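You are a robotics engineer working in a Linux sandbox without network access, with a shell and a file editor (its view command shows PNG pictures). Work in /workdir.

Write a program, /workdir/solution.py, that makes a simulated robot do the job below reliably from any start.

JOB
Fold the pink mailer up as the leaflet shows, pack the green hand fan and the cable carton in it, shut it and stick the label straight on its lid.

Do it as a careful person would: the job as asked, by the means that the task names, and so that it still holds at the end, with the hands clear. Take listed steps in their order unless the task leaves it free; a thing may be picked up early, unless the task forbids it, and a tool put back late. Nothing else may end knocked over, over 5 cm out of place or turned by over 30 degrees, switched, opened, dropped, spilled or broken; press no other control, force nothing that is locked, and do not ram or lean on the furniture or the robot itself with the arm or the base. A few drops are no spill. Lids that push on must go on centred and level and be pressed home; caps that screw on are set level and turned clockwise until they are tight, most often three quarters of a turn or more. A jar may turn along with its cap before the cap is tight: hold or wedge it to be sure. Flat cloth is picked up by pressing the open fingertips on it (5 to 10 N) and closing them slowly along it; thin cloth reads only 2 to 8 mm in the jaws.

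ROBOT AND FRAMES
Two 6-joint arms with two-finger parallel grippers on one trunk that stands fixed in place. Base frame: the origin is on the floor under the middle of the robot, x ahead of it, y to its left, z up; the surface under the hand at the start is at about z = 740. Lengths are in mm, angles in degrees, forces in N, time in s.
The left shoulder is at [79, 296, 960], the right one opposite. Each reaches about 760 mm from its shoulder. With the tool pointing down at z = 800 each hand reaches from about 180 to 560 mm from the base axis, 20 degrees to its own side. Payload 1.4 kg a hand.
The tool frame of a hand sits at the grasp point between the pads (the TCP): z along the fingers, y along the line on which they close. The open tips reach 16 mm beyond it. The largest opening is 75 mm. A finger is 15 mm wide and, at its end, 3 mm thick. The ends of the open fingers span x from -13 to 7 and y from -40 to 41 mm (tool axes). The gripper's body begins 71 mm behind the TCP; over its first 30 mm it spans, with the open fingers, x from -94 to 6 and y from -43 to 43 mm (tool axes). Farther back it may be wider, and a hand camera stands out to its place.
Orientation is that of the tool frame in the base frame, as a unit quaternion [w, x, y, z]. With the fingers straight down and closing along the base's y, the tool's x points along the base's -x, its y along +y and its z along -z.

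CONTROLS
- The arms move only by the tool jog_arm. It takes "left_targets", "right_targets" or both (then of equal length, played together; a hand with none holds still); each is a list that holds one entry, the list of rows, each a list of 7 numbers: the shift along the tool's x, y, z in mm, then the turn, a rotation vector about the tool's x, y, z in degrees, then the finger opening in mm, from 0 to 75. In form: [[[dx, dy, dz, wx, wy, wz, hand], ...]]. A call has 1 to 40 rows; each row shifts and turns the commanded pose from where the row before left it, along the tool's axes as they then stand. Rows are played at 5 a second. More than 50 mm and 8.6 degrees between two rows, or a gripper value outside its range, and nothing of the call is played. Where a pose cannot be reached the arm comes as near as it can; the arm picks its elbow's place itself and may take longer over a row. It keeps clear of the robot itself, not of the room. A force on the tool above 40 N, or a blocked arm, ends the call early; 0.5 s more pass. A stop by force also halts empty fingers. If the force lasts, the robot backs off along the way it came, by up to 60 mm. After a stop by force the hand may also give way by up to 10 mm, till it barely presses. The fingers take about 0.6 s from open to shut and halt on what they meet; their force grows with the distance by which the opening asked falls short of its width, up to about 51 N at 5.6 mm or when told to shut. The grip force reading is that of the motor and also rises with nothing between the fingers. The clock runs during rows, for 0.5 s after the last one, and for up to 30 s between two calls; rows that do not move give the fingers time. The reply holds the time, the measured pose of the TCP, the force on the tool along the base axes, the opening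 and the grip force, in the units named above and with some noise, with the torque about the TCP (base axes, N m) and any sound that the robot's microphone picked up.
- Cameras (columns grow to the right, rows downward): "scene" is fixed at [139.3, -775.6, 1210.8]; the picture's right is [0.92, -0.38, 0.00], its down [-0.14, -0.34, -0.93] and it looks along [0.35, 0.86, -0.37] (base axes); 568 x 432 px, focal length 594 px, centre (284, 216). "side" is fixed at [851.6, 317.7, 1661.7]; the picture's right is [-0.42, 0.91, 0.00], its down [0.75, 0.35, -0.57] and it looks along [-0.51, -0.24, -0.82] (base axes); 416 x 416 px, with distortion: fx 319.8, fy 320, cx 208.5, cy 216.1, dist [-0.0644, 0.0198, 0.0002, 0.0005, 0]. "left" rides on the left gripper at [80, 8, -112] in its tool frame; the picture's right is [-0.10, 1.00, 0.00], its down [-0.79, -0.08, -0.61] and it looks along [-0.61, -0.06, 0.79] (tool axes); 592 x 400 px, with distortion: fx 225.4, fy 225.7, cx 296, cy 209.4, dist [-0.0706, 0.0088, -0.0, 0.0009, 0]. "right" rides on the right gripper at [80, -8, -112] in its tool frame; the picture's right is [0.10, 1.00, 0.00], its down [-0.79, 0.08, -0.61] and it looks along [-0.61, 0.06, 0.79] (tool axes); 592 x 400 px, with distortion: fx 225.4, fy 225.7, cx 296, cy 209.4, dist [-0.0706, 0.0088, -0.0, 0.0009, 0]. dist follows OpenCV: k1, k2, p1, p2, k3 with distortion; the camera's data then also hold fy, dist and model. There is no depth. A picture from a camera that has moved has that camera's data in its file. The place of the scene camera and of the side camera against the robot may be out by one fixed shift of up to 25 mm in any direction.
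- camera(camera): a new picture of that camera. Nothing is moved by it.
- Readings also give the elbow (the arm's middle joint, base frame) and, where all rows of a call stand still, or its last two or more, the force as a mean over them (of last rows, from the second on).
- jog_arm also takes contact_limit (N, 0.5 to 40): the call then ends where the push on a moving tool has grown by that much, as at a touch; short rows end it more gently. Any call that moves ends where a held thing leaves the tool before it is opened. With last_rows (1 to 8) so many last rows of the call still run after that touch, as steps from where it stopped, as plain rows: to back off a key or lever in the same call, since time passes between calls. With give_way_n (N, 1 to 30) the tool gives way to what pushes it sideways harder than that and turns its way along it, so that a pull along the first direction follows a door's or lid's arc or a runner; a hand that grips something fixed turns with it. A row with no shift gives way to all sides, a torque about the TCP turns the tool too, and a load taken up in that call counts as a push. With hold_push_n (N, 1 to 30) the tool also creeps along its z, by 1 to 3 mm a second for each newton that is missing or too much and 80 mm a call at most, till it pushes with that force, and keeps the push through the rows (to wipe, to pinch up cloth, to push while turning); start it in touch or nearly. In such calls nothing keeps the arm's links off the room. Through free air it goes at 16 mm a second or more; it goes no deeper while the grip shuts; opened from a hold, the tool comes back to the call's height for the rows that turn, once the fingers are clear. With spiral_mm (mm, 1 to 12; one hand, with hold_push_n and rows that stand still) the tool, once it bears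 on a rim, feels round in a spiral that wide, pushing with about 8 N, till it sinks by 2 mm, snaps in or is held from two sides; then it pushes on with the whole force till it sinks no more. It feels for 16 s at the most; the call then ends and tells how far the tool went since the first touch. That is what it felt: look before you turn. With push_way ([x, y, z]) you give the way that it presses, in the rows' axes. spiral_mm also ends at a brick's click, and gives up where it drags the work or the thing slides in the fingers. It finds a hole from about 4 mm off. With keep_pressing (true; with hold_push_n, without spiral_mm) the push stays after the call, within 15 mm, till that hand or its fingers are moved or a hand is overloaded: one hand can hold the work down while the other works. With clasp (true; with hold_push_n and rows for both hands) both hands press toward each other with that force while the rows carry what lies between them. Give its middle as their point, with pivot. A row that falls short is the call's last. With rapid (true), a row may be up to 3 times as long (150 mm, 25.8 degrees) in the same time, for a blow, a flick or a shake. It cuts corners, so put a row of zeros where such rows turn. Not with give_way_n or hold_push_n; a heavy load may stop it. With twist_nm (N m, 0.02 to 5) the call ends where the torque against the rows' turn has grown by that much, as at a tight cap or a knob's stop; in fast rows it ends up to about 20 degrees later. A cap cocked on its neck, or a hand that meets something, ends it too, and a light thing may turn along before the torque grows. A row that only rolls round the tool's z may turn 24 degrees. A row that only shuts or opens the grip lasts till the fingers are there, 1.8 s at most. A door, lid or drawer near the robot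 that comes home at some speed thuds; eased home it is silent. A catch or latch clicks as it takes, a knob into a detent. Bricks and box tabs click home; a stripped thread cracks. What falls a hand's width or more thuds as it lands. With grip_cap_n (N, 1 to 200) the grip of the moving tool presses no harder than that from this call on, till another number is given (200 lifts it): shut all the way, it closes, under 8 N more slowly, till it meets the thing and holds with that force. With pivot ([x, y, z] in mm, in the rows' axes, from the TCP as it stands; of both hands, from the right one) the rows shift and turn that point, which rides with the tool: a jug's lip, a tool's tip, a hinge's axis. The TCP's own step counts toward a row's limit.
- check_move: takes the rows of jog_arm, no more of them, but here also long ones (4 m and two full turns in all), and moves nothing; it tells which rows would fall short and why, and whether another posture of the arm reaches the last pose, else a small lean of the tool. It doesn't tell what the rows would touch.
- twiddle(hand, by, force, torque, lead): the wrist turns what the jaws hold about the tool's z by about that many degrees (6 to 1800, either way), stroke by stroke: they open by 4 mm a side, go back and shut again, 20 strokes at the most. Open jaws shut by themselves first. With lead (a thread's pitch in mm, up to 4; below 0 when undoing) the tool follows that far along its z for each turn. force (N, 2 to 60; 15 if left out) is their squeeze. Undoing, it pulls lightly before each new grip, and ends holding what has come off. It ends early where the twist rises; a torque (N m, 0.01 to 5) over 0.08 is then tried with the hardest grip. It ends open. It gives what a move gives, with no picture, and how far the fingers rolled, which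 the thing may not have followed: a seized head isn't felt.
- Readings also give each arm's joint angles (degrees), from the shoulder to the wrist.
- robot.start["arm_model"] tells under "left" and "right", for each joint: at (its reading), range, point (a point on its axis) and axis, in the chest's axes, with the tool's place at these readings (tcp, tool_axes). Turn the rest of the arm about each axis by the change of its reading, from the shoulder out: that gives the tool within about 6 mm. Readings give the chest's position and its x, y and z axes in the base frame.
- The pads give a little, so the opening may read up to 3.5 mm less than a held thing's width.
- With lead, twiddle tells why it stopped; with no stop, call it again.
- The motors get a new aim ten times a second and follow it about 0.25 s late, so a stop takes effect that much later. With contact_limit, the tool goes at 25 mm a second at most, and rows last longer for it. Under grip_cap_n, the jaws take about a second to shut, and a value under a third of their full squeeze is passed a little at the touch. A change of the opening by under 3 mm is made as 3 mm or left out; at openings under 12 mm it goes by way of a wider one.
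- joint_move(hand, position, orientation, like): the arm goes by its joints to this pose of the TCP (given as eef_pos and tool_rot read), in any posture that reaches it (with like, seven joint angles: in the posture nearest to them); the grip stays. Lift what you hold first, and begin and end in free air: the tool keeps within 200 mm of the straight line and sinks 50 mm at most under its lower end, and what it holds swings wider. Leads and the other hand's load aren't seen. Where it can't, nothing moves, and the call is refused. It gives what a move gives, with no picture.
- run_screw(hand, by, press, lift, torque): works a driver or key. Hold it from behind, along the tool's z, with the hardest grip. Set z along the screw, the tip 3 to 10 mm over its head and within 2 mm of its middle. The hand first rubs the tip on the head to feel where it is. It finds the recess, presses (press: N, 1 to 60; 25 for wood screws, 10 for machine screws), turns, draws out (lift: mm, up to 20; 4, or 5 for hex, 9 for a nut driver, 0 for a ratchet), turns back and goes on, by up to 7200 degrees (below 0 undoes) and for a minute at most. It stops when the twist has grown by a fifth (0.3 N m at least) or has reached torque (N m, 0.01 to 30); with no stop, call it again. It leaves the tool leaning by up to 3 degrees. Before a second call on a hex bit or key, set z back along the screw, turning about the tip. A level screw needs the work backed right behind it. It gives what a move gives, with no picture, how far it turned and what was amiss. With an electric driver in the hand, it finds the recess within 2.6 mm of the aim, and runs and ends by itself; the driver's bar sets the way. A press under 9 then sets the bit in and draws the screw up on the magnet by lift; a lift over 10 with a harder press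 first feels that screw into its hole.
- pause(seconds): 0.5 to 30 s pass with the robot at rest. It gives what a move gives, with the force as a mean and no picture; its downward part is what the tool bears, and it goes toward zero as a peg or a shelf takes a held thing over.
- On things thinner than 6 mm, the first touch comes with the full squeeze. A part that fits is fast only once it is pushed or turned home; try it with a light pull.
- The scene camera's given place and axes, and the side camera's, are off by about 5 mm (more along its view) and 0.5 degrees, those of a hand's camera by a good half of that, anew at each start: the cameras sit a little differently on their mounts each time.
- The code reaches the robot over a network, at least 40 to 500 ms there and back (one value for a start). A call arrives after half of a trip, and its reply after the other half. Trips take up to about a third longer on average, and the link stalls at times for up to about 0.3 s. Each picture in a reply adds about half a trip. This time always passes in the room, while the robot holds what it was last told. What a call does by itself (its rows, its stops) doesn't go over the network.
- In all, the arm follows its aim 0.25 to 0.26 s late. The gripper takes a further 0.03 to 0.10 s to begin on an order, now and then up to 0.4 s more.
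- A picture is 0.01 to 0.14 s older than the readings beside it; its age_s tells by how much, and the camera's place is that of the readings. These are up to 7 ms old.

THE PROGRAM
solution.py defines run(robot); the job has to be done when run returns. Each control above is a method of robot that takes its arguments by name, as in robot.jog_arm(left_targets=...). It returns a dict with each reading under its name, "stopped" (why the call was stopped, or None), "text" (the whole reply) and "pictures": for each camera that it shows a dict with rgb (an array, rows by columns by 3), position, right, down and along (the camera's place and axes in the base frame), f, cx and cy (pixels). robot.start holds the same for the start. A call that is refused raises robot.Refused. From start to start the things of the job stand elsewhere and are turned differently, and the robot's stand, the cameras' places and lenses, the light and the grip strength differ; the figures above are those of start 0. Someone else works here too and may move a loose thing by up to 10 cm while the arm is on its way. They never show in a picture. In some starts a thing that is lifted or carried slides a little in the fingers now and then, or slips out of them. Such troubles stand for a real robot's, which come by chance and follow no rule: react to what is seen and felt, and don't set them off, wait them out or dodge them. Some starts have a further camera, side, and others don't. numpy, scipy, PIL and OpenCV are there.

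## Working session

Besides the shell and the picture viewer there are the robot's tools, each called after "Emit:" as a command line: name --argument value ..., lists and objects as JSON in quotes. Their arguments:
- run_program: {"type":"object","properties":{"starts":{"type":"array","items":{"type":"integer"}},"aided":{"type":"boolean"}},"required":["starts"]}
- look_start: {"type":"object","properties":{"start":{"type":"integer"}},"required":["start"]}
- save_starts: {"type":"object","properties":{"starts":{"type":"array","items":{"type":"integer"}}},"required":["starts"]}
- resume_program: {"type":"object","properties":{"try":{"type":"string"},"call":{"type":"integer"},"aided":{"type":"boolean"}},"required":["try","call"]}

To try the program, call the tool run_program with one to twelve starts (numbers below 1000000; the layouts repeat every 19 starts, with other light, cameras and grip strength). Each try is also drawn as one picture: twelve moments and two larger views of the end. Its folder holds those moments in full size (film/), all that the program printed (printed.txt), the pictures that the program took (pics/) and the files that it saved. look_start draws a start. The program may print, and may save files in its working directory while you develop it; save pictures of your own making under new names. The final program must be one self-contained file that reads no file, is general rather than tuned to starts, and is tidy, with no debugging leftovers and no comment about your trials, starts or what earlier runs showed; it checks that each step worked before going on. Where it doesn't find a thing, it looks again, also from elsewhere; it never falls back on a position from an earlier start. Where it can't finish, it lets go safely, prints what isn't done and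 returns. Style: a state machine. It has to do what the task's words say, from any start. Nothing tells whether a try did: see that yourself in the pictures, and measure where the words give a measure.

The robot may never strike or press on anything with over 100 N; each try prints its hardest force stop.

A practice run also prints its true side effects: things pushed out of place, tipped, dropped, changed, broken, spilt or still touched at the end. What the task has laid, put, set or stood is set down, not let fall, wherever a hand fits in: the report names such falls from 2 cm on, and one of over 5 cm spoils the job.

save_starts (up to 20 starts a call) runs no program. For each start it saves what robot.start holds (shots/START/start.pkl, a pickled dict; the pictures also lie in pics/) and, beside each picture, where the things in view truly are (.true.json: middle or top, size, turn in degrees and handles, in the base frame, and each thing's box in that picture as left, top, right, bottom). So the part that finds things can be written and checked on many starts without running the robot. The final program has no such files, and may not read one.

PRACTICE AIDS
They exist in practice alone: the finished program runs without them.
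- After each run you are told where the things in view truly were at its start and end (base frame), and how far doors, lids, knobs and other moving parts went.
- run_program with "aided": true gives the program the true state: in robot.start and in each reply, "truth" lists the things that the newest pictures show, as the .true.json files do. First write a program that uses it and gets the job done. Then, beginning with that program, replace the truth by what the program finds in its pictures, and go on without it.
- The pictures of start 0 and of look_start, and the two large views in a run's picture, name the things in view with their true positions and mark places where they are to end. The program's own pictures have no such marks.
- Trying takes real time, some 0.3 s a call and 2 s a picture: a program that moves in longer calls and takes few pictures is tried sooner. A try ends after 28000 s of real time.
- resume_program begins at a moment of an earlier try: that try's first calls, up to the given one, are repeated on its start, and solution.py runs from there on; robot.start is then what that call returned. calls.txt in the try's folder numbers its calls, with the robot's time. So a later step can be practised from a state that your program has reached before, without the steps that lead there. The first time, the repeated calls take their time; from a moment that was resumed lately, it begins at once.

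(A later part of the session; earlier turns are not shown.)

```bash
cd /workdir && wc -l p/*.py && cat b.sh
```

```text
  225 p/a_geo.py
   71 p/b_mailer.py
  144 p/c0_see.py
  267 p/c1_track.py
  125 p/d_plan.py
   98 p/e_arms.py
  169 p/f_ways.py
   31 p/g_goods.py
   40 p/h_label.py
  344 p/j_job.py
  109 p/x_dev.py
   34 p/y_exp.py
 1657 total
# usage: sh b.sh [nodry] < experiment.py   (defines RESUME and experiment(j))
cd /workdir; cat > p/y_exp.py; cat p/[a-y]*_*.py > solution.py; [ "$1" = nodry ] || python3 t/dry.py 2>&1 | tail -14
```

```bash
cd /workdir && cat p/a_geo.py p/b_mailer.py
```

```text
"""Fold a roll-end mailer, pack a fan and a carton in it, shut it and label it.

Lengths are in mm, angles in degrees, forces in N. Poses are 4 x 4 matrices. The mailer's frame
lies under the middle of its base, with X toward the lid, Y to the left and Z up.
"""
import re
from typing import NamedTuple

import cv2
import numpy as np
from scipy.ndimage import map_coordinates
from scipy.optimize import least_squares
from scipy.sparse.csgraph import dijkstra
from scipy.spatial.transform import Rotation

HANDS = ('left', 'right')
SIDE = {'left': 1, 'right': -1}
OTHER = {'left': 'right', 'right': 'left'}
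TABLE = 740.
EYE = np.eye(4)


class Trouble(Exception):
    """A step did not go as it should."""


# ---------------------------------------------------------------- geometry

def sind(a):
    return np.sin(np.radians(a))


def cosd(a):
    return np.cos(np.radians(a))


def norm(v):
    return np.linalg.norm(v, axis=-1)


def unit(v):
    v = np.asarray(v, float)
    return v / (norm(v)[..., None] + 1e-12)


def wrap(a, period=360):
    return (a + period / 2) % period - period / 2


def rot(axis, deg):
    """Turn about 'x', 'y' or 'z'; an array of angles gives a stack of matrices."""
    k = 'xyz'.index(axis)
    i, j = (k + 1) % 3, (k + 2) % 3
    R = np.zeros(np.shape(deg) + (3, 3))
    R[..., k, k] = 1
    R[..., i, i] = R[..., j, j] = cosd(deg)
    R[..., j, i] = sind(deg)
    R[..., i, j] = -R[..., j, i]
    return R


def from_rotvec(v):
    return cv2.Rodrigues(np.radians(np.asarray(v, float)))[0]


def to_rotvec(R):
    return np.degrees(Rotation.from_matrix(R).as_rotvec())


def pose(R=np.eye(3), p=(0, 0, 0)):
    T = np.eye(4)
    T[:3, :3], T[:3, 3] = R, p
    return T


def shift(x=0., y=0., z=0.):
    return pose(p=(x, y, z))


def on_table(x, y, yaw, z=0.):
    return pose(rot('z', yaw), (x, y, TABLE + z))


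def yaw_of(T):
    return np.degrees(np.arctan2(T[1, 0], T[0, 0]))


def inv(T):
    return pose(T[:3, :3].T, -T[:3, :3].T @ T[:3, 3])


def apply(T, points):
    return np.asarray(points, float) @ T[:3, :3].T + T[:3, 3]


def blend(A, B, t):
    R = A[:3, :3] @ from_rotvec(t * to_rotvec(A[:3, :3].T @ B[:3, :3]))
    return pose(R, A[:3, 3] + t * (B[:3, 3] - A[:3, 3]))


def inside(outline, points):
    """Which 2D points lie in the polygon."""
    a, b = outline[None], np.roll(outline, -1, 0)[None]
    x, y = points[:, :1], points[:, 1:2]
    slope = (b[..., 0] - a[..., 0]) / (b[..., 1] - a[..., 1] + 1e-9)
    crossed = ((a[..., 1] > y) != (b[..., 1] > y)) & (x < a[..., 0] + (y - a[..., 1]) * slope)
    return crossed.sum(1) % 2 == 1


# ---------------------------------------------------------------- the arms' kinematics

JOINT_RANGE = np.array([[-148, 173], [-88, 118], [22, 175], [-88, 88], [2, 178], [-118, 118]], float)
JOINT_STIFFNESS = np.array([80, 80, 80, 10, 10, 10.])  # N m per radian
LINKS = np.array([[0, 0, 0], [20.1, 0, 0], [0, 0, 264], [-60, 0, 244.9], [0, 0, 74.4], [0, 0, 0]])
WRIST_TO_TCP = np.array([44.1, 0, 165.8])
TIP = np.array([0, 0, 16.])
DOWN = np.diag([-1., 1, -1])


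def shoulder(hand):
    return np.array([60, 300 * SIDE[hand], 960.])


def chain(hand, q):
    """Origin, axis and orientation of each of the six joints; q may be a stack of postures."""
    s = -SIDE[hand]
    R, p, joints = np.eye(3), shoulder(hand), []
    for j, (axis, sign, zero) in enumerate(zip('zyyyxz', (s, 1, 1, 1, s, s), (0, 0, 0, 0, 90, 0))):
        p = p + R @ LINKS[j]
        R = R @ rot(axis, sign * (q[..., j] - zero))
        joints.append((p, sign * R[..., 'xyz'.index(axis)], R))
    return joints


def fk(hand, q):
    p, _, R = chain(hand, q)[-1]
    return pose(R, p + R @ WRIST_TO_TCP)


def ik(hand, T):
    """Joint angles for a tool pose; one that is too far away gives an elbow angle out of range."""
    s = -SIDE[hand]
    wrist = T[:3, 3] - T[:3, :3] @ WRIST_TO_TCP - shoulder(hand)
    azimuth = np.degrees(np.arctan2(wrist[1], wrist[0]))
    M = rot('z', -azimuth) @ T[:3, :3]
    pitch = np.arctan2(M[0, 2], M[2, 2]) % (2 * np.pi)
    yaw = np.degrees(np.arcsin(np.clip(-M[1, 2], -1, 1)))
    roll = np.degrees(np.arctan2(M[1, 0], M[1, 1]))
    r = np.hypot(*wrist[:2]) - LINKS[1, 0] - LINKS[4, 2] * np.sin(pitch)
    z = wrist[2] - LINKS[4, 2] * np.cos(pitch)
    upper, fore = norm(LINKS[2]), norm(LINKS[3])
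    c = (r * r + z * z - upper ** 2 - fore ** 2) / (2 * upper * fore)
    bend = np.arccos(np.clip(c, -1, 1))
    q1 = np.degrees(np.arctan2(r, z) - np.arctan2(fore * np.sin(bend), upper + fore * np.cos(bend)))
    q2 = np.degrees(bend + np.arctan2(-LINKS[3, 0], LINKS[3, 2])) - 500 * max(c - 1, 0)
    return np.array([s * azimuth, q1, q2, np.degrees(pitch) - q1 - q2, 90 + s * yaw, s * roll])


def joint_margin(q):
    return np.minimum(q - JOINT_RANGE[:, 0], JOINT_RANGE[:, 1] - q).min(-1)


def read_pose(reply, hand):
    R = Rotation.from_quat(np.roll(reply[hand + '_tool_rot'], -1)).as_matrix()
    return pose(R, reply[hand + '_eef_pos'])


def gravity_torque(hand, q):
    """Torque of the arm's own weight about each joint, in N m."""
    joints = chain(hand, q)
    masses = np.array([0, 1.2, 1., .45, .35, .9])
    offsets = [[0, 0, 0], [0, 0, 130], [-50, 0, 120], [0, 0, 55], [0, 0, 5], [5, 0, 70]]
    centres = np.array([p + R @ o for (p, _, R), o in zip(joints, offsets)])
    torque = np.zeros(6)
    for j in range(1, 5):
        origin, axis, _ = joints[j]
        arm = masses[j:] @ (centres[j:] - origin)
        torque[j] = 9.81e-3 * (arm[0] * axis[1] - arm[1] * axis[0])
    return torque


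def lean(tail, deg, camera):
    """Tool that leans by deg with its tail toward one azimuth; upright, its camera is toward the other."""
    return rot('z', tail) @ rot('y', deg) @ rot('z', camera - 180 - tail) @ DOWN


class Way(NamedTuple):
    """A tool pose and finger opening, perhaps with a force to exert at a point."""
    pose: np.ndarray
    grip: float = 0.
    point: np.ndarray = np.zeros(3)
    force: np.ndarray = np.zeros(3)

    def moved(self, T):
        return Way(T @ self.pose, self.grip, apply(T, self.point), T[:3, :3] @ self.force)

    def backed(self, mm):
        return Way(self.pose @ shift(z=-mm), self.grip)

    def gripping(self, grip):
        return self._replace(grip=grip)

    def pushing(self, *force):
        return self._replace(force=np.array(force, float))

    def mirrored(self):
        M = np.diag([1., -1, 1, 1])
        return Way(M @ self.pose @ M, self.grip, self.point * [1, -1, 1], self.force * [1, -1, 1])


def way(point, R, grip=0., at=TIP, force=(0, 0, 0)):
    """The way that puts the tool's own point `at` on the given point."""
    point = np.array(point, float)
    return Way(pose(R, point - R @ np.array(at, float)), grip, point, np.array(force, float))


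def toward(a, b, n):
    """Ways that lead from a to b in so many steps, the opening and the force with them."""
    return [Way(blend(a.pose, b.pose, t), *(u + t * (v - u) for u, v in zip(a[1:], b[1:]))) for t in np.arange(1, n + 1) / n]


def pad(grip, finger):
    """End of the pad of the finger on the tool's +y (1) or -y (-1) side."""
    return np.array([0, finger * grip / 2, TIP[2]])


# ---------------------------------------------------------------- the mailer

CARD = 3.


class Panel(NamedTuple):
    """A flat part of the blank; a positive angle folds it up about its hinge."""
    parent: str
    hinge: np.ndarray
    axis: np.ndarray
    outline: np.ndarray
    folds: tuple


def make_panels():
    panels = {}

    def add(name, parent, hinge, axis, outline, folds):
        panels[name] = Panel(parent, np.array([*hinge, CARD / 2]), np.array([*axis, 0.]),
                             np.array(outline, float), folds)

    def both(half):
        return half + [(x, -y) for x, y in half[::-1]]

    add('base', '', (0, 0), (0, 1), both([(-61.5, 113.3), (61.5, 113.3)]), (0, 1, 2, 3))
    add('front', 'base', (-61.5, 0), (0, 1),
        both([(-126, 4), (-130, 9), (-136.5, 10.7), (-136.5, 110), (-61.5, 110)]), (3, 4, 5))
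    add('back', 'base', (61.5, 0), (0, -1), both([(61.5, 110), (136.5, 110)]), (0, 1, 2, 3))
    add('lid', 'back', (136.5, 0), (0, -1), both([(136.5, 102), (256.5, 102)]), (0, 1, 2, 3))
    add('tuck', 'lid', (256.5, 0), (0, -1),
        both([(256.5, 97.6), (305, 97.6), (314, 95.8), (320, 91.5), (324, 85.5), (325.8, 77)]), (11,))
    ear = [(64.3, 110), (64.3, 164), (67, 167), (118.5, 167), (132, 143), (134.5, 110)]
    wing = [(139, 102), (139.5, 112), (143, 122), (154.6, 139.3), (174.3, 156.7), (191, 168),
            (228.5, 168), (250, 102)]
    outer = [(-63.2, 113.3), (-63.2, 188.3), (63.2, 188.3), (63.2, 113.3)]
    top = [(-59.3, 188.3), (-59.3, 195.3), (59.3, 195.3), (59.3, 188.3)]
    inner = [(-59.2, 195.3), (-56.4, 267), (-44, 267), (-42, 270), (-22, 270), (-20, 267),
             (20, 267), (22, 270), (42, 270), (44, 267), (56.4, 267), (59.2, 195.3)]
    for hand, s in SIDE.items():
        for name, parent, outline, folds in (
                ('front ear', 'front', [(-x, y) for x, y in ear], (5,)),
                ('back ear', 'back', ear, (5,)),
                ('wing', 'lid', wing, (7,)),
                ('outer', 'base', outer, (1, 3)),
                ('top', f'{hand} outer', top, (1, 3)),
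                ('inner', f'{hand} top', inner, (11,))):
            add(f'{hand} {name}', parent, (0, s * outline[0][1]), (s, 0),
                [(x, s * y) for x, y in outline], folds)
    return panels


PANELS = make_panels()
HINGES = list(PANELS)[1:]
FLAT = dict.fromkeys(HINGES, 0.)


def panel_poses(base, angles):
    """Pose of every panel's flat coordinates."""
    poses = {'base': base}
    for name in HINGES:
        panel = PANELS[name]
        R = from_rotvec(panel.axis * angles[name])
        poses[name] = poses[panel.parent] @ pose(R, panel.hinge - R @ panel.hinge)
    return poses


def lineage(name):
    """The hinges between a panel and the base."""
    return [] if name == 'base' else [name] + lineage(PANELS[name].parent)
```

```bash
cd /workdir && cat p/c0_see.py p/c1_track.py
```

```text
# ---------------------------------------------------------------- pictures

TABLE_COLOUR = np.array([46., 90, 74])


class View:
    """A picture sorted by colour, with the readings of the hand that took it."""

    def __init__(self, name, pic, reply):
        self.name, self.pic = name, pic
        self.reading = read_pose(reply, name) if name in HANDS else None
        self.width = reply.get(name + '_width')
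        rgb = pic['rgb'].astype(np.float32)
        self.pinkness, self.light = rgb[..., 0] - rgb[..., 1], rgb.mean(2)
        smooth = cv2.blur(rgb, (3, 3))
        r, g, b = smooth.transpose(2, 0, 1)
        self.redness = (r - g) / (r + g + 20)
        self.pink = (self.redness > .055) & (b > .86 * g)
        green = (g > 1.35 * r) & (g > b) & (b > 1.2 * r) & (g > 35)
        if green.mean() > .02:
            r, g, b = (smooth * TABLE_COLOUR / np.median(smooth[green], 0)).transpose(2, 0, 1)
        green = (g > 1.17 * r + 2) & ~self.pink
        self.fan = green & (g > 1.17 * b) & (b < 1.2 * r) & (g > 55)
        self.teal = green & (b > .94 * g) & (b < 1.15 * g) & (g > 1.6 * r) & (g > 60)
        self.table = green & (b < .94 * g) & ~self.fan
        self.white = (np.minimum(r, b) > 105) & ~green & ~self.pink
        self.dim = ~(green | self.pink | self.white)

    def evidence(self, thing):
        """How much each pixel speaks for the thing or against it; what may be the robot does neither."""
        own = {'mailer': self.pink, 'fan': self.fan, 'carton': self.white | self.teal, 'label': self.white}[thing]
        return np.where(own, 1, np.where(self.dim, 0, -1)).astype(np.float32)


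def camera_pose(pic):
    U, _, V = np.linalg.svd(np.array([pic['right'], pic['down'], pic['along']]).T)
    return pose(U @ V, pic['position'])


def project(pic, points):
    """Pixels of points given in the camera's frame."""
    z = np.maximum(points[..., 2], 1e-3)
    x, y = np.clip(points[..., 0] / z, -2.2, 2.2), np.clip(points[..., 1] / z, -2.2, 2.2)
    if 'dist' in pic:
        k1, k2, p1, p2, k3 = pic['dist']
        r2 = x * x + y * y
        f = 1 + k1 * r2 + k2 * r2 ** 2 + k3 * r2 ** 3
        x, y = x * f + 2 * p1 * x * y + p2 * (r2 + 2 * x * x), y * f + p1 * (r2 + 2 * y * y) + 2 * p2 * x * y
    return np.stack([pic['f'] * x + pic['cx'], pic.get('fy', pic['f']) * y + pic['cy']], -1)


def at_pixels(image, pixels, outside=0.):
    return map_coordinates(image.astype(np.float32, copy=False), [pixels[..., 1], pixels[..., 0]], order=1, cval=outside)


def silhouette(pic, shapes, convex=False):
    """Mask of polygons, or of the hulls of point sets, given in the camera's frame."""
    mask = np.zeros(pic['rgb'].shape[:2], np.uint8)
    corners = np.int32(project(pic, np.vstack(shapes)) * 8)
    for shape, outline in zip(shapes, np.split(corners, np.cumsum([len(s) for s in shapes]))):
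        if shape[:, 2].max() > 10:
            cv2.fillPoly(mask, [cv2.convexHull(outline) if convex else outline], 1, shift=3)
    return mask


def overlap(evidence, mask):
    return cv2.mean(evidence, mask)[0] * cv2.countNonZero(mask)


def climb(score, x, steps, halvings):
    """Pattern search for the greatest score."""
    x, steps = np.array(x, float), np.array(steps, float)
    best = score(x)
    for _ in range(halvings):
        better = True
        while better:
            better = False
            for step in np.vstack([np.diag(steps), -np.diag(steps)]):
                value = score(x + step)
                if value > best:
                    x, best, better = x + step, value, True
        steps /= 2
    return x, best


def edge_search(image, pixels, normals, radius):
    """Strongest fall of the image along each normal: its place and its size."""
    steps = np.arange(-radius - 3, radius + 3.1, .25)
    values = at_pixels(image, pixels[:, None] + steps[None, :, None] * normals[:, None], np.nan)
    fall = np.nan_to_num(values[:, :-8] - values[:, 8:])
    best = (fall * (1 - .3 * np.abs(steps[4:-4]) / radius))[:, 8:-8].argmax(1) + 8
    rows = np.arange(len(best))
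    near = best[:, None] + np.arange(-5, 6)
    weight = np.maximum(fall[rows[:, None], near] - .4 * fall[rows, best][:, None], 0) + 1e-9
    offset = (steps[4:-4][near] * weight).sum(1) / weight.sum(1)
    return pixels + offset[:, None] * normals, fall[rows, best]


def image_normals(pic, points, tangents, outward=None):
    """Pixels of points on edges, and the edges' normals in the picture."""
    pixels = project(pic, points)
    normals = unit((project(pic, points + tangents) - pixels)[:, ::-1] * [1, -1])
    if outward is not None:
        normals *= np.sign(((project(pic, points + outward) - pixels) * normals).sum(1))[:, None]
    return pixels, normals


# ---------------------------------------------------------------- maps of the table

CELL = 4.
GRID = np.stack(np.meshgrid(np.arange(-100, 1100, CELL), np.arange(-760, 760, CELL), indexing='ij'), -1)


def cells_of(points):
    return np.clip(np.rint((points[..., :2] - GRID[0, 0]) / CELL).astype(int), 0, np.array(GRID.shape[:2]) - 1)


def from_above(pic, camera, image, height):
    """What an image shows of a level plane, and how well each cell is seen."""
    points = apply(inv(camera), np.dstack([GRID, np.full(GRID.shape[:2], TABLE + height)]))
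    pixels = project(pic, points).astype(np.float32)
    maps = [cv2.remap(m.astype(np.float32), pixels[..., 0], pixels[..., 1], cv2.INTER_LINEAR)
            for m in (image, np.ones_like(image))]
    sharpness = pic['f'] ** 2 * (camera[2, 3] - TABLE - height) / norm(points) ** 3
    return maps[0], maps[1] * np.minimum(sharpness, 1) * (points[..., 2] > 30)


def match_shape(votes, outlines, yaws, ring=0.):
    """x, y and yaw where the outlines gather the most votes and a ring about them the fewest; and their share."""
    half = int((max(norm(o).max() for o in outlines) + ring) / CELL) + 2
    found = []
    for yaw in yaws:
        shape = np.zeros((2 * half + 1,) * 2, np.uint8)
        for outline in outlines:
            corners = (outline @ rot('z', yaw)[:2, :2].T)[:, ::-1] / CELL + half
            cv2.fillPoly(shape, [np.int32(corners * 16)], 1, shift=4)
        away = cv2.distanceTransform(1 - shape, cv2.DIST_L2, 3) * CELL
        around = (away > ring / 2) & (away < ring)
        kernel = shape / shape.sum() - around / max(around.sum(), 1)
        match = cv2.filter2D(votes.astype(np.float32), -1, kernel, borderType=cv2.BORDER_CONSTANT)
        i = np.unravel_index(match.argmax(), match.shape)
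        found.append((match[i], *GRID[i], yaw))
    return np.array(max(found)[1:]), max(found)[0]

# ---------------------------------------------------------------- tracking

def outline_samples():
    """Points along every panel's outline: place, outward normal, panel number, whether on a fold."""
    samples = []
    for number, (name, panel) in enumerate(PANELS.items()):
        edges = np.roll(panel.outline, -1, 0) - panel.outline
        sense = np.sign((panel.outline[:, 0] * edges[:, 1] - panel.outline[:, 1] * edges[:, 0]).sum())
        for k, (corner, edge) in enumerate(zip(panel.outline, edges)):
            length = norm(edge)
            if length > 6 and not (name.endswith('inner') and k in (3, 7)):
                normal = [*unit([edge[1], -edge[0]]) * sense, 0]
                samples += [([*corner + t * edge, CARD / 2], normal, number, k in panel.folds)
                            for t in np.linspace(3 / length, 1 - 3 / length, max(1, int(length / 4.5)))]
    return [np.array(column) for column in zip(*samples)]


def dense(outline, z):
    """A polygon with corners every 25 mm, so that it can bend in a picture."""
    sides = [np.linspace(a, b, int(norm(b - a) / 25) + 1, endpoint=False) for a, b in zip(outline, np.roll(outline, -1, 0))]
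    return np.insert(np.vstack(sides), 2, z, 1)


EDGE_POINTS, EDGE_NORMALS, EDGE_PANELS, EDGE_IS_FOLD = outline_samples()
PANEL_SHAPES = [dense(panel.outline, CARD / 2) for panel in PANELS.values()]
MOVED_BY = {hinge: np.array([hinge in lineage(name) for name in PANELS]) for hinge in HINGES}
FINGER_OUTLINE = np.array([[-45.1, 0, -41.2], [-10.3, 0, 10.1], [6.8, 0, 13.2], [6.8, 2.25, 13.2],
                           [7.2, 6.65, -13.7], [7.8, 23.1, -55]])


def finger_samples(width):
    """Points and tangents on the fingers' outline as the hand camera sees it."""
    points, tangents = [], []
    for s in (1, -1):
        for k, parts in ((0, np.linspace(.35, .9, 6 * (width > 20))), (2, [.5, .5]),
                         (3, np.linspace(.12, .85, 7)), (4, np.linspace(.08, .85, 12))):
            edge = FINGER_OUTLINE[k + 1] - FINGER_OUTLINE[k]
            points += [(FINGER_OUTLINE[k] + t * edge + [0, width / 2, 0]) * [1, s, 1] for t in parts]
            tangents += [unit(edge) * [s, 1, s]] * len(parts)
    return np.array(points), np.array(tangents)


def twist(A, B):
    D = B @ inv(A)
    return np.r_[cv2.Rodrigues(D[:3, :3])[0].ravel(), D[:3, 3]]


def wrenches(pic, camera, points, normals):
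    """How a twist of the points moves their pixels along the normals."""
    pixels = project(pic, apply(inv(camera), points))
    g = np.stack([((project(pic, apply(inv(camera), points + .1 * e)) - pixels) * normals).sum(1) / .1
                  for e in np.eye(3)], 1)
    return np.c_[np.cross(points, g), g]


def mailer_mask(pic, camera, poses):
    to_camera = inv(camera)
    return silhouette(pic, [apply(to_camera @ T, shape) for T, shape in zip(poses.values(), PANEL_SHAPES)])


def hidden(eye, points, poses):
    """Which points lie behind a panel."""
    behind = np.zeros(len(points), bool)
    for name, T in poses.items():
        a, b = apply(inv(T), eye), apply(inv(T), points)
        t = (a[2] - CARD / 2) / (a[2] - b[:, 2] + 1e-9)
        crossing = (t > 0) & ((1 - t) * norm(b - a) > 4)
        behind[crossing] |= inside(PANELS[name].outline, (a + t[:, None] * (b - a))[crossing, :2])
    return behind


def mailer_edges(view, camera, poses, radius):
    """The edges of the pink faces that should show: their samples, points, normals and misses; and how many were due."""
    T = np.array(list(poses.values()))[EDGE_PANELS]
    points = np.einsum('nij,nj->ni', T[:, :3, :3], EDGE_POINTS) + T[:, :3, 3]
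    outward, up = np.einsum('nij,nj->ni', T[:, :3, :3], EDGE_NORMALS), T[:, :3, 2]
    sight = unit(camera[:3, 3] - points)
    facing = (sight * up).sum(1)
    points += up * np.sign(facing)[:, None] * CARD / 2
    seen, R = apply(inv(camera), points), camera[:3, :3]
    pixels, normals = image_normals(view.pic, seen, np.cross(outward, up) @ R, outward @ R)
    shown = (seen[:, 2] > 20) & (np.abs(facing) > .12) & (at_pixels(view.dim, pixels - 4 * normals, 1) < .5)
    shown[shown] = ~hidden(camera[:3, 3], (points - 2 * outward)[shown], poses)
    cut_width = CARD * (sight * outward).sum(1) * view.pic['f'] / norm(seen) * ~EDGE_IS_FOLD
    beyond = pixels + normals * (3 + np.maximum(cut_width, 0))[:, None]
    outermost = at_pixels(mailer_mask(view.pic, camera, poses), beyond, 1) < .5
    due = shown & outermost & (at_pixels(view.dim, beyond + normals, 1) < .5)
    found, fall = edge_search(view.pinkness, pixels, normals, radius)
    before, after = (at_pixels(view.redness, found + d * normals) for d in (-2.5, 2))
    clear = (at_pixels(view.dim, found + 3.5 * normals, 1) < .5) & (after < .04)
    cut = (cut_width > 1.5) & (radius < 6) & (after < .75 * before)
    good = shown & (fall > 14) & (before > .06) & np.where(outermost, clear, cut)
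    misses = ((pixels - found) * normals).sum(1)
    agreeing = (due & good & (np.abs(misses) < 2.5)).sum()
    return good, points[good], normals[good], misses[good], (agreeing, due.sum())


def finger_edges(view, mount, radius):
    """Points, normals and misses of the fingers' outline, where it shows against the mailer."""
    points, tangents = finger_samples(view.width)
    pixels, normals = image_normals(view.pic, apply(inv(mount), points), tangents @ mount[:3, :3])
    found, fall = edge_search(-view.light, pixels, normals, min(radius, 8))
    good = (fall > 30) & (at_pixels(view.pinkness, found + 2.5 * normals) > 18)
    return points[good], normals[good], ((pixels - found) * normals).sum(1)[good]


class Tracker:
    """A Kalman filter over the errors of the arms and the cameras, the mailer's pose and its folds."""
    ERRORS = {'left': slice(0, 21), 'right': slice(21, 42), 'scene': slice(42, 48), 'side': slice(48, 54)}
    BOX = slice(54, 57)
    FOLDS = slice(57, 57 + len(HINGES))

    def __init__(self, start):
        self.x = np.zeros(self.FOLDS.stop)
        spread = np.full(len(self.x), 1e-3)
        for name, part in self.ERRORS.items():
            if name in HANDS:
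                self.x[part][17:] = .04, .1, .6, 1.05
                spread[part] = (1.5, 1.5, 1.5, 3, 3, 2.5,  # joint offsets
                                .25, .25, .25, 2, 2, 4,  # camera mount
                                8, 8, 4, .7, .7,  # shift and tilt of the arm's foot
                                .04, .06, .25, .3)  # sag per N m
            else:
                spread[part] = .5, .5, .5, 14, 14, 14
        self.P = np.diag(spread ** 2)
        self.mounts = {h: inv(read_pose(start, h)) @ camera_pose(start['pictures'][h]) for h in HANDS}

    def index(self, hinge):
        return self.FOLDS.start + HINGES.index(hinge)

    def loosen(self, i, spread, value):
        self.P[i, :] = self.P[:, i] = 0
        self.x[i], self.P[i, i] = value, spread ** 2

    def place(self, place, spread):
        for i, value in enumerate(place):
            self.loosen(self.BOX.start + i, spread / (4 if i == 2 else 1), value)

    def expect(self, hinge, angle, spread=6.):
        self.loosen(self.index(hinge), spread, angle)

    def doubt(self, hinge):
        return self.P[self.index(hinge), self.index(hinge)] ** .5

    def drift(self):
        """The mailer may have slid a little, and what stands off the table may have given way."""
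        spread = np.zeros(len(self.x))
        spread[self.BOX] = 2.5, 2.5, .8
        for name, T in panel_poses(EYE, self.angles()).items():
            if name != 'base':
                spread[self.index(name)] = 1.5 if apply(T, dense(PANELS[name].outline, 0))[:, 2].max() > 5 else .15
        self.P += np.diag(spread ** 2)

    def box(self, x=None):
        return on_table(*(self.x if x is None else x)[self.BOX])

    def angles(self, x=None):
        return dict(zip(HINGES, (self.x if x is None else x)[self.FOLDS]))

    def poses(self, x=None):
        return panel_poses(self.box(x), self.angles(x))

    @staticmethod
    def foot(hand, errors):
        R = from_rotvec([*errors[15:17], 0])
        return pose(R, shoulder(hand) - R @ shoulder(hand) + errors[12:15])

    def true_pose(self, hand, reading, x=None):
        errors = (self.x if x is None else x)[self.ERRORS[hand]]
        q = ik(hand, reading)
        return self.foot(hand, errors) @ fk(hand, q + errors[:6] + np.r_[0, errors[17:], 0] * gravity_torque(hand, q))

    def command(self, hand, T):
        """The reading at which the tool is truly at T."""
        errors = self.x[self.ERRORS[hand]]
        q = ik(hand, inv(self.foot(hand, errors)) @ T) - errors[:6]
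        sag = np.r_[0, errors[17:], 0]
        return fk(hand, q - sag * gravity_torque(hand, q - sag * gravity_torque(hand, q)))

    def mount(self, hand, x):
        errors = x[self.ERRORS[hand]]
        return self.mounts[hand] @ pose(from_rotvec(errors[6:9]), errors[9:12])

    def camera(self, view, x=None, jitter=np.zeros(6)):
        x = self.x if x is None else x
        if view.name in HANDS:
            T, mount = self.true_pose(view.name, view.reading, x), self.mount(view.name, x)
        else:
            T, mount, jitter = camera_pose(view.pic), EYE, jitter + x[self.ERRORS[view.name]]
        return pose(from_rotvec(jitter[:3]) @ T[:3, :3], T[:3, 3] + jitter[3:]) @ mount

    def scorer(self, views):
        """A function that tells, in square mm or so, how well a state's silhouettes cover the pink."""
        sights = [(v.pic, self.camera(v), v.evidence('mailer')) for v in views]
        scales = [(min(norm(C[:3, 3] - self.box()[:3, 3]) / pic['f'], 1.5)) ** 2 for pic, C, _ in sights]

        def score(x):
            poses = self.poses(x)
            return sum(s * overlap(e, mailer_mask(pic, C, poses)) for s, (pic, C, e) in zip(scales, sights))
        return score

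    def scan(self, views, hinge):
        """Try all angles of a fold, in case it is far from where it was expected."""
        score, i = self.scorer(views), self.index(hinge)
        turns = np.arange(-15, 136, 3.) - self.x[i]
        scores = [score(self.x + turn * (np.arange(len(self.x)) == i)) - 8 * abs(turn) for turn in [0, *turns]]
        turn = [0, *turns][np.argmax(scores)]
        if abs(turn) > 4:
            self.expect(hinge, self.x[i] + turn)

    def search(self, views):
        """Find the mailer again, wherever it has slid."""
        score = self.scorer(views)

        def placed(place):
            return score(np.r_[self.x[:self.BOX.start], place, self.x[self.FOLDS]])
        seeds = [self.x[self.BOX] + [x, y, 0] for x in range(-120, 121, 40) for y in range(-120, 121, 40)]
        best = sorted(seeds, key=placed)[-2:]
        self.place(max((climb(placed, seed, (20, 20, 8), 4) for seed in best), key=lambda found: found[1])[0], 10)

    def update(self, view, radii=(12, 8, 5, 3, 3)):
        """Fit the state to a picture's edges, unless too few of those that should show agree with the fit."""
        n = len(self.x)
        information = np.zeros((n + 6, n + 6))
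        information[:n, :n] = np.linalg.inv(self.P)
        information[n:, n:] = np.diag(np.array([.12, .12, .12, .7, .7, .5]) ** -2)
        prior = z = np.r_[self.x, np.zeros(6)]

        def camera(z):
            return self.camera(view, z, z[n:])

        def twists(f, indices):
            J, T = np.zeros((6, n + 6)), f(z)
            for i in indices:
                J[:, i] = twist(T, f(z + .01 * (np.arange(n + 6) == i))) / .01
            return J

        own = np.arange(n)[self.ERRORS[view.name]]
        by_camera = twists(camera, np.r_[own, n:n + 6])
        for radius in radii:
            poses = self.poses(z)
            good, points, normals, misses, (agreeing, due) = mailer_edges(view, camera(z), poses, radius)
            W = wrenches(view.pic, camera(z), points, normals)
            J = W @ (twists(self.box, np.arange(n)[self.BOX]) - by_camera)
            for hinge in HINGES:
                axis = poses[hinge][:3, :3] @ PANELS[hinge].axis
                turn = np.radians(np.r_[axis, np.cross(apply(poses[hinge], PANELS[hinge].hinge), axis)])
                J[:, self.index(hinge)] = W @ turn * MOVED_BY[hinge][EDGE_PANELS[good]]
            sigma = max(1., radius / 4) * (1 + EDGE_IS_FOLD[good])
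            if view.name in HANDS:
                mount = self.mount(view.name, z)
                points, normals, off = finger_edges(view, mount, radius)
                by_mount = twists(lambda z: self.mount(view.name, z), own[6:12])
                J = np.r_[J, -wrenches(view.pic, mount, points, normals) @ by_mount]
                misses, sigma = np.r_[misses, off], np.r_[sigma, np.full(len(off), max(.6, radius / 4))]
            step = np.zeros(n + 6)
            for _ in range(4):
                weight = 1 / (sigma ** 2 + (misses + J @ step) ** 2)
                hessian = J.T @ (J * weight[:, None]) + information
                step = -np.linalg.solve(hessian, J.T @ (misses * weight) + information @ (z - prior))
            z = z + step
        self.fit = agreeing, due  # dev
        if due > 15 and agreeing < .6 * due:
            return False
        self.x, self.P = z[:n], np.linalg.inv(hessian)[:n, :n]
        return True
```

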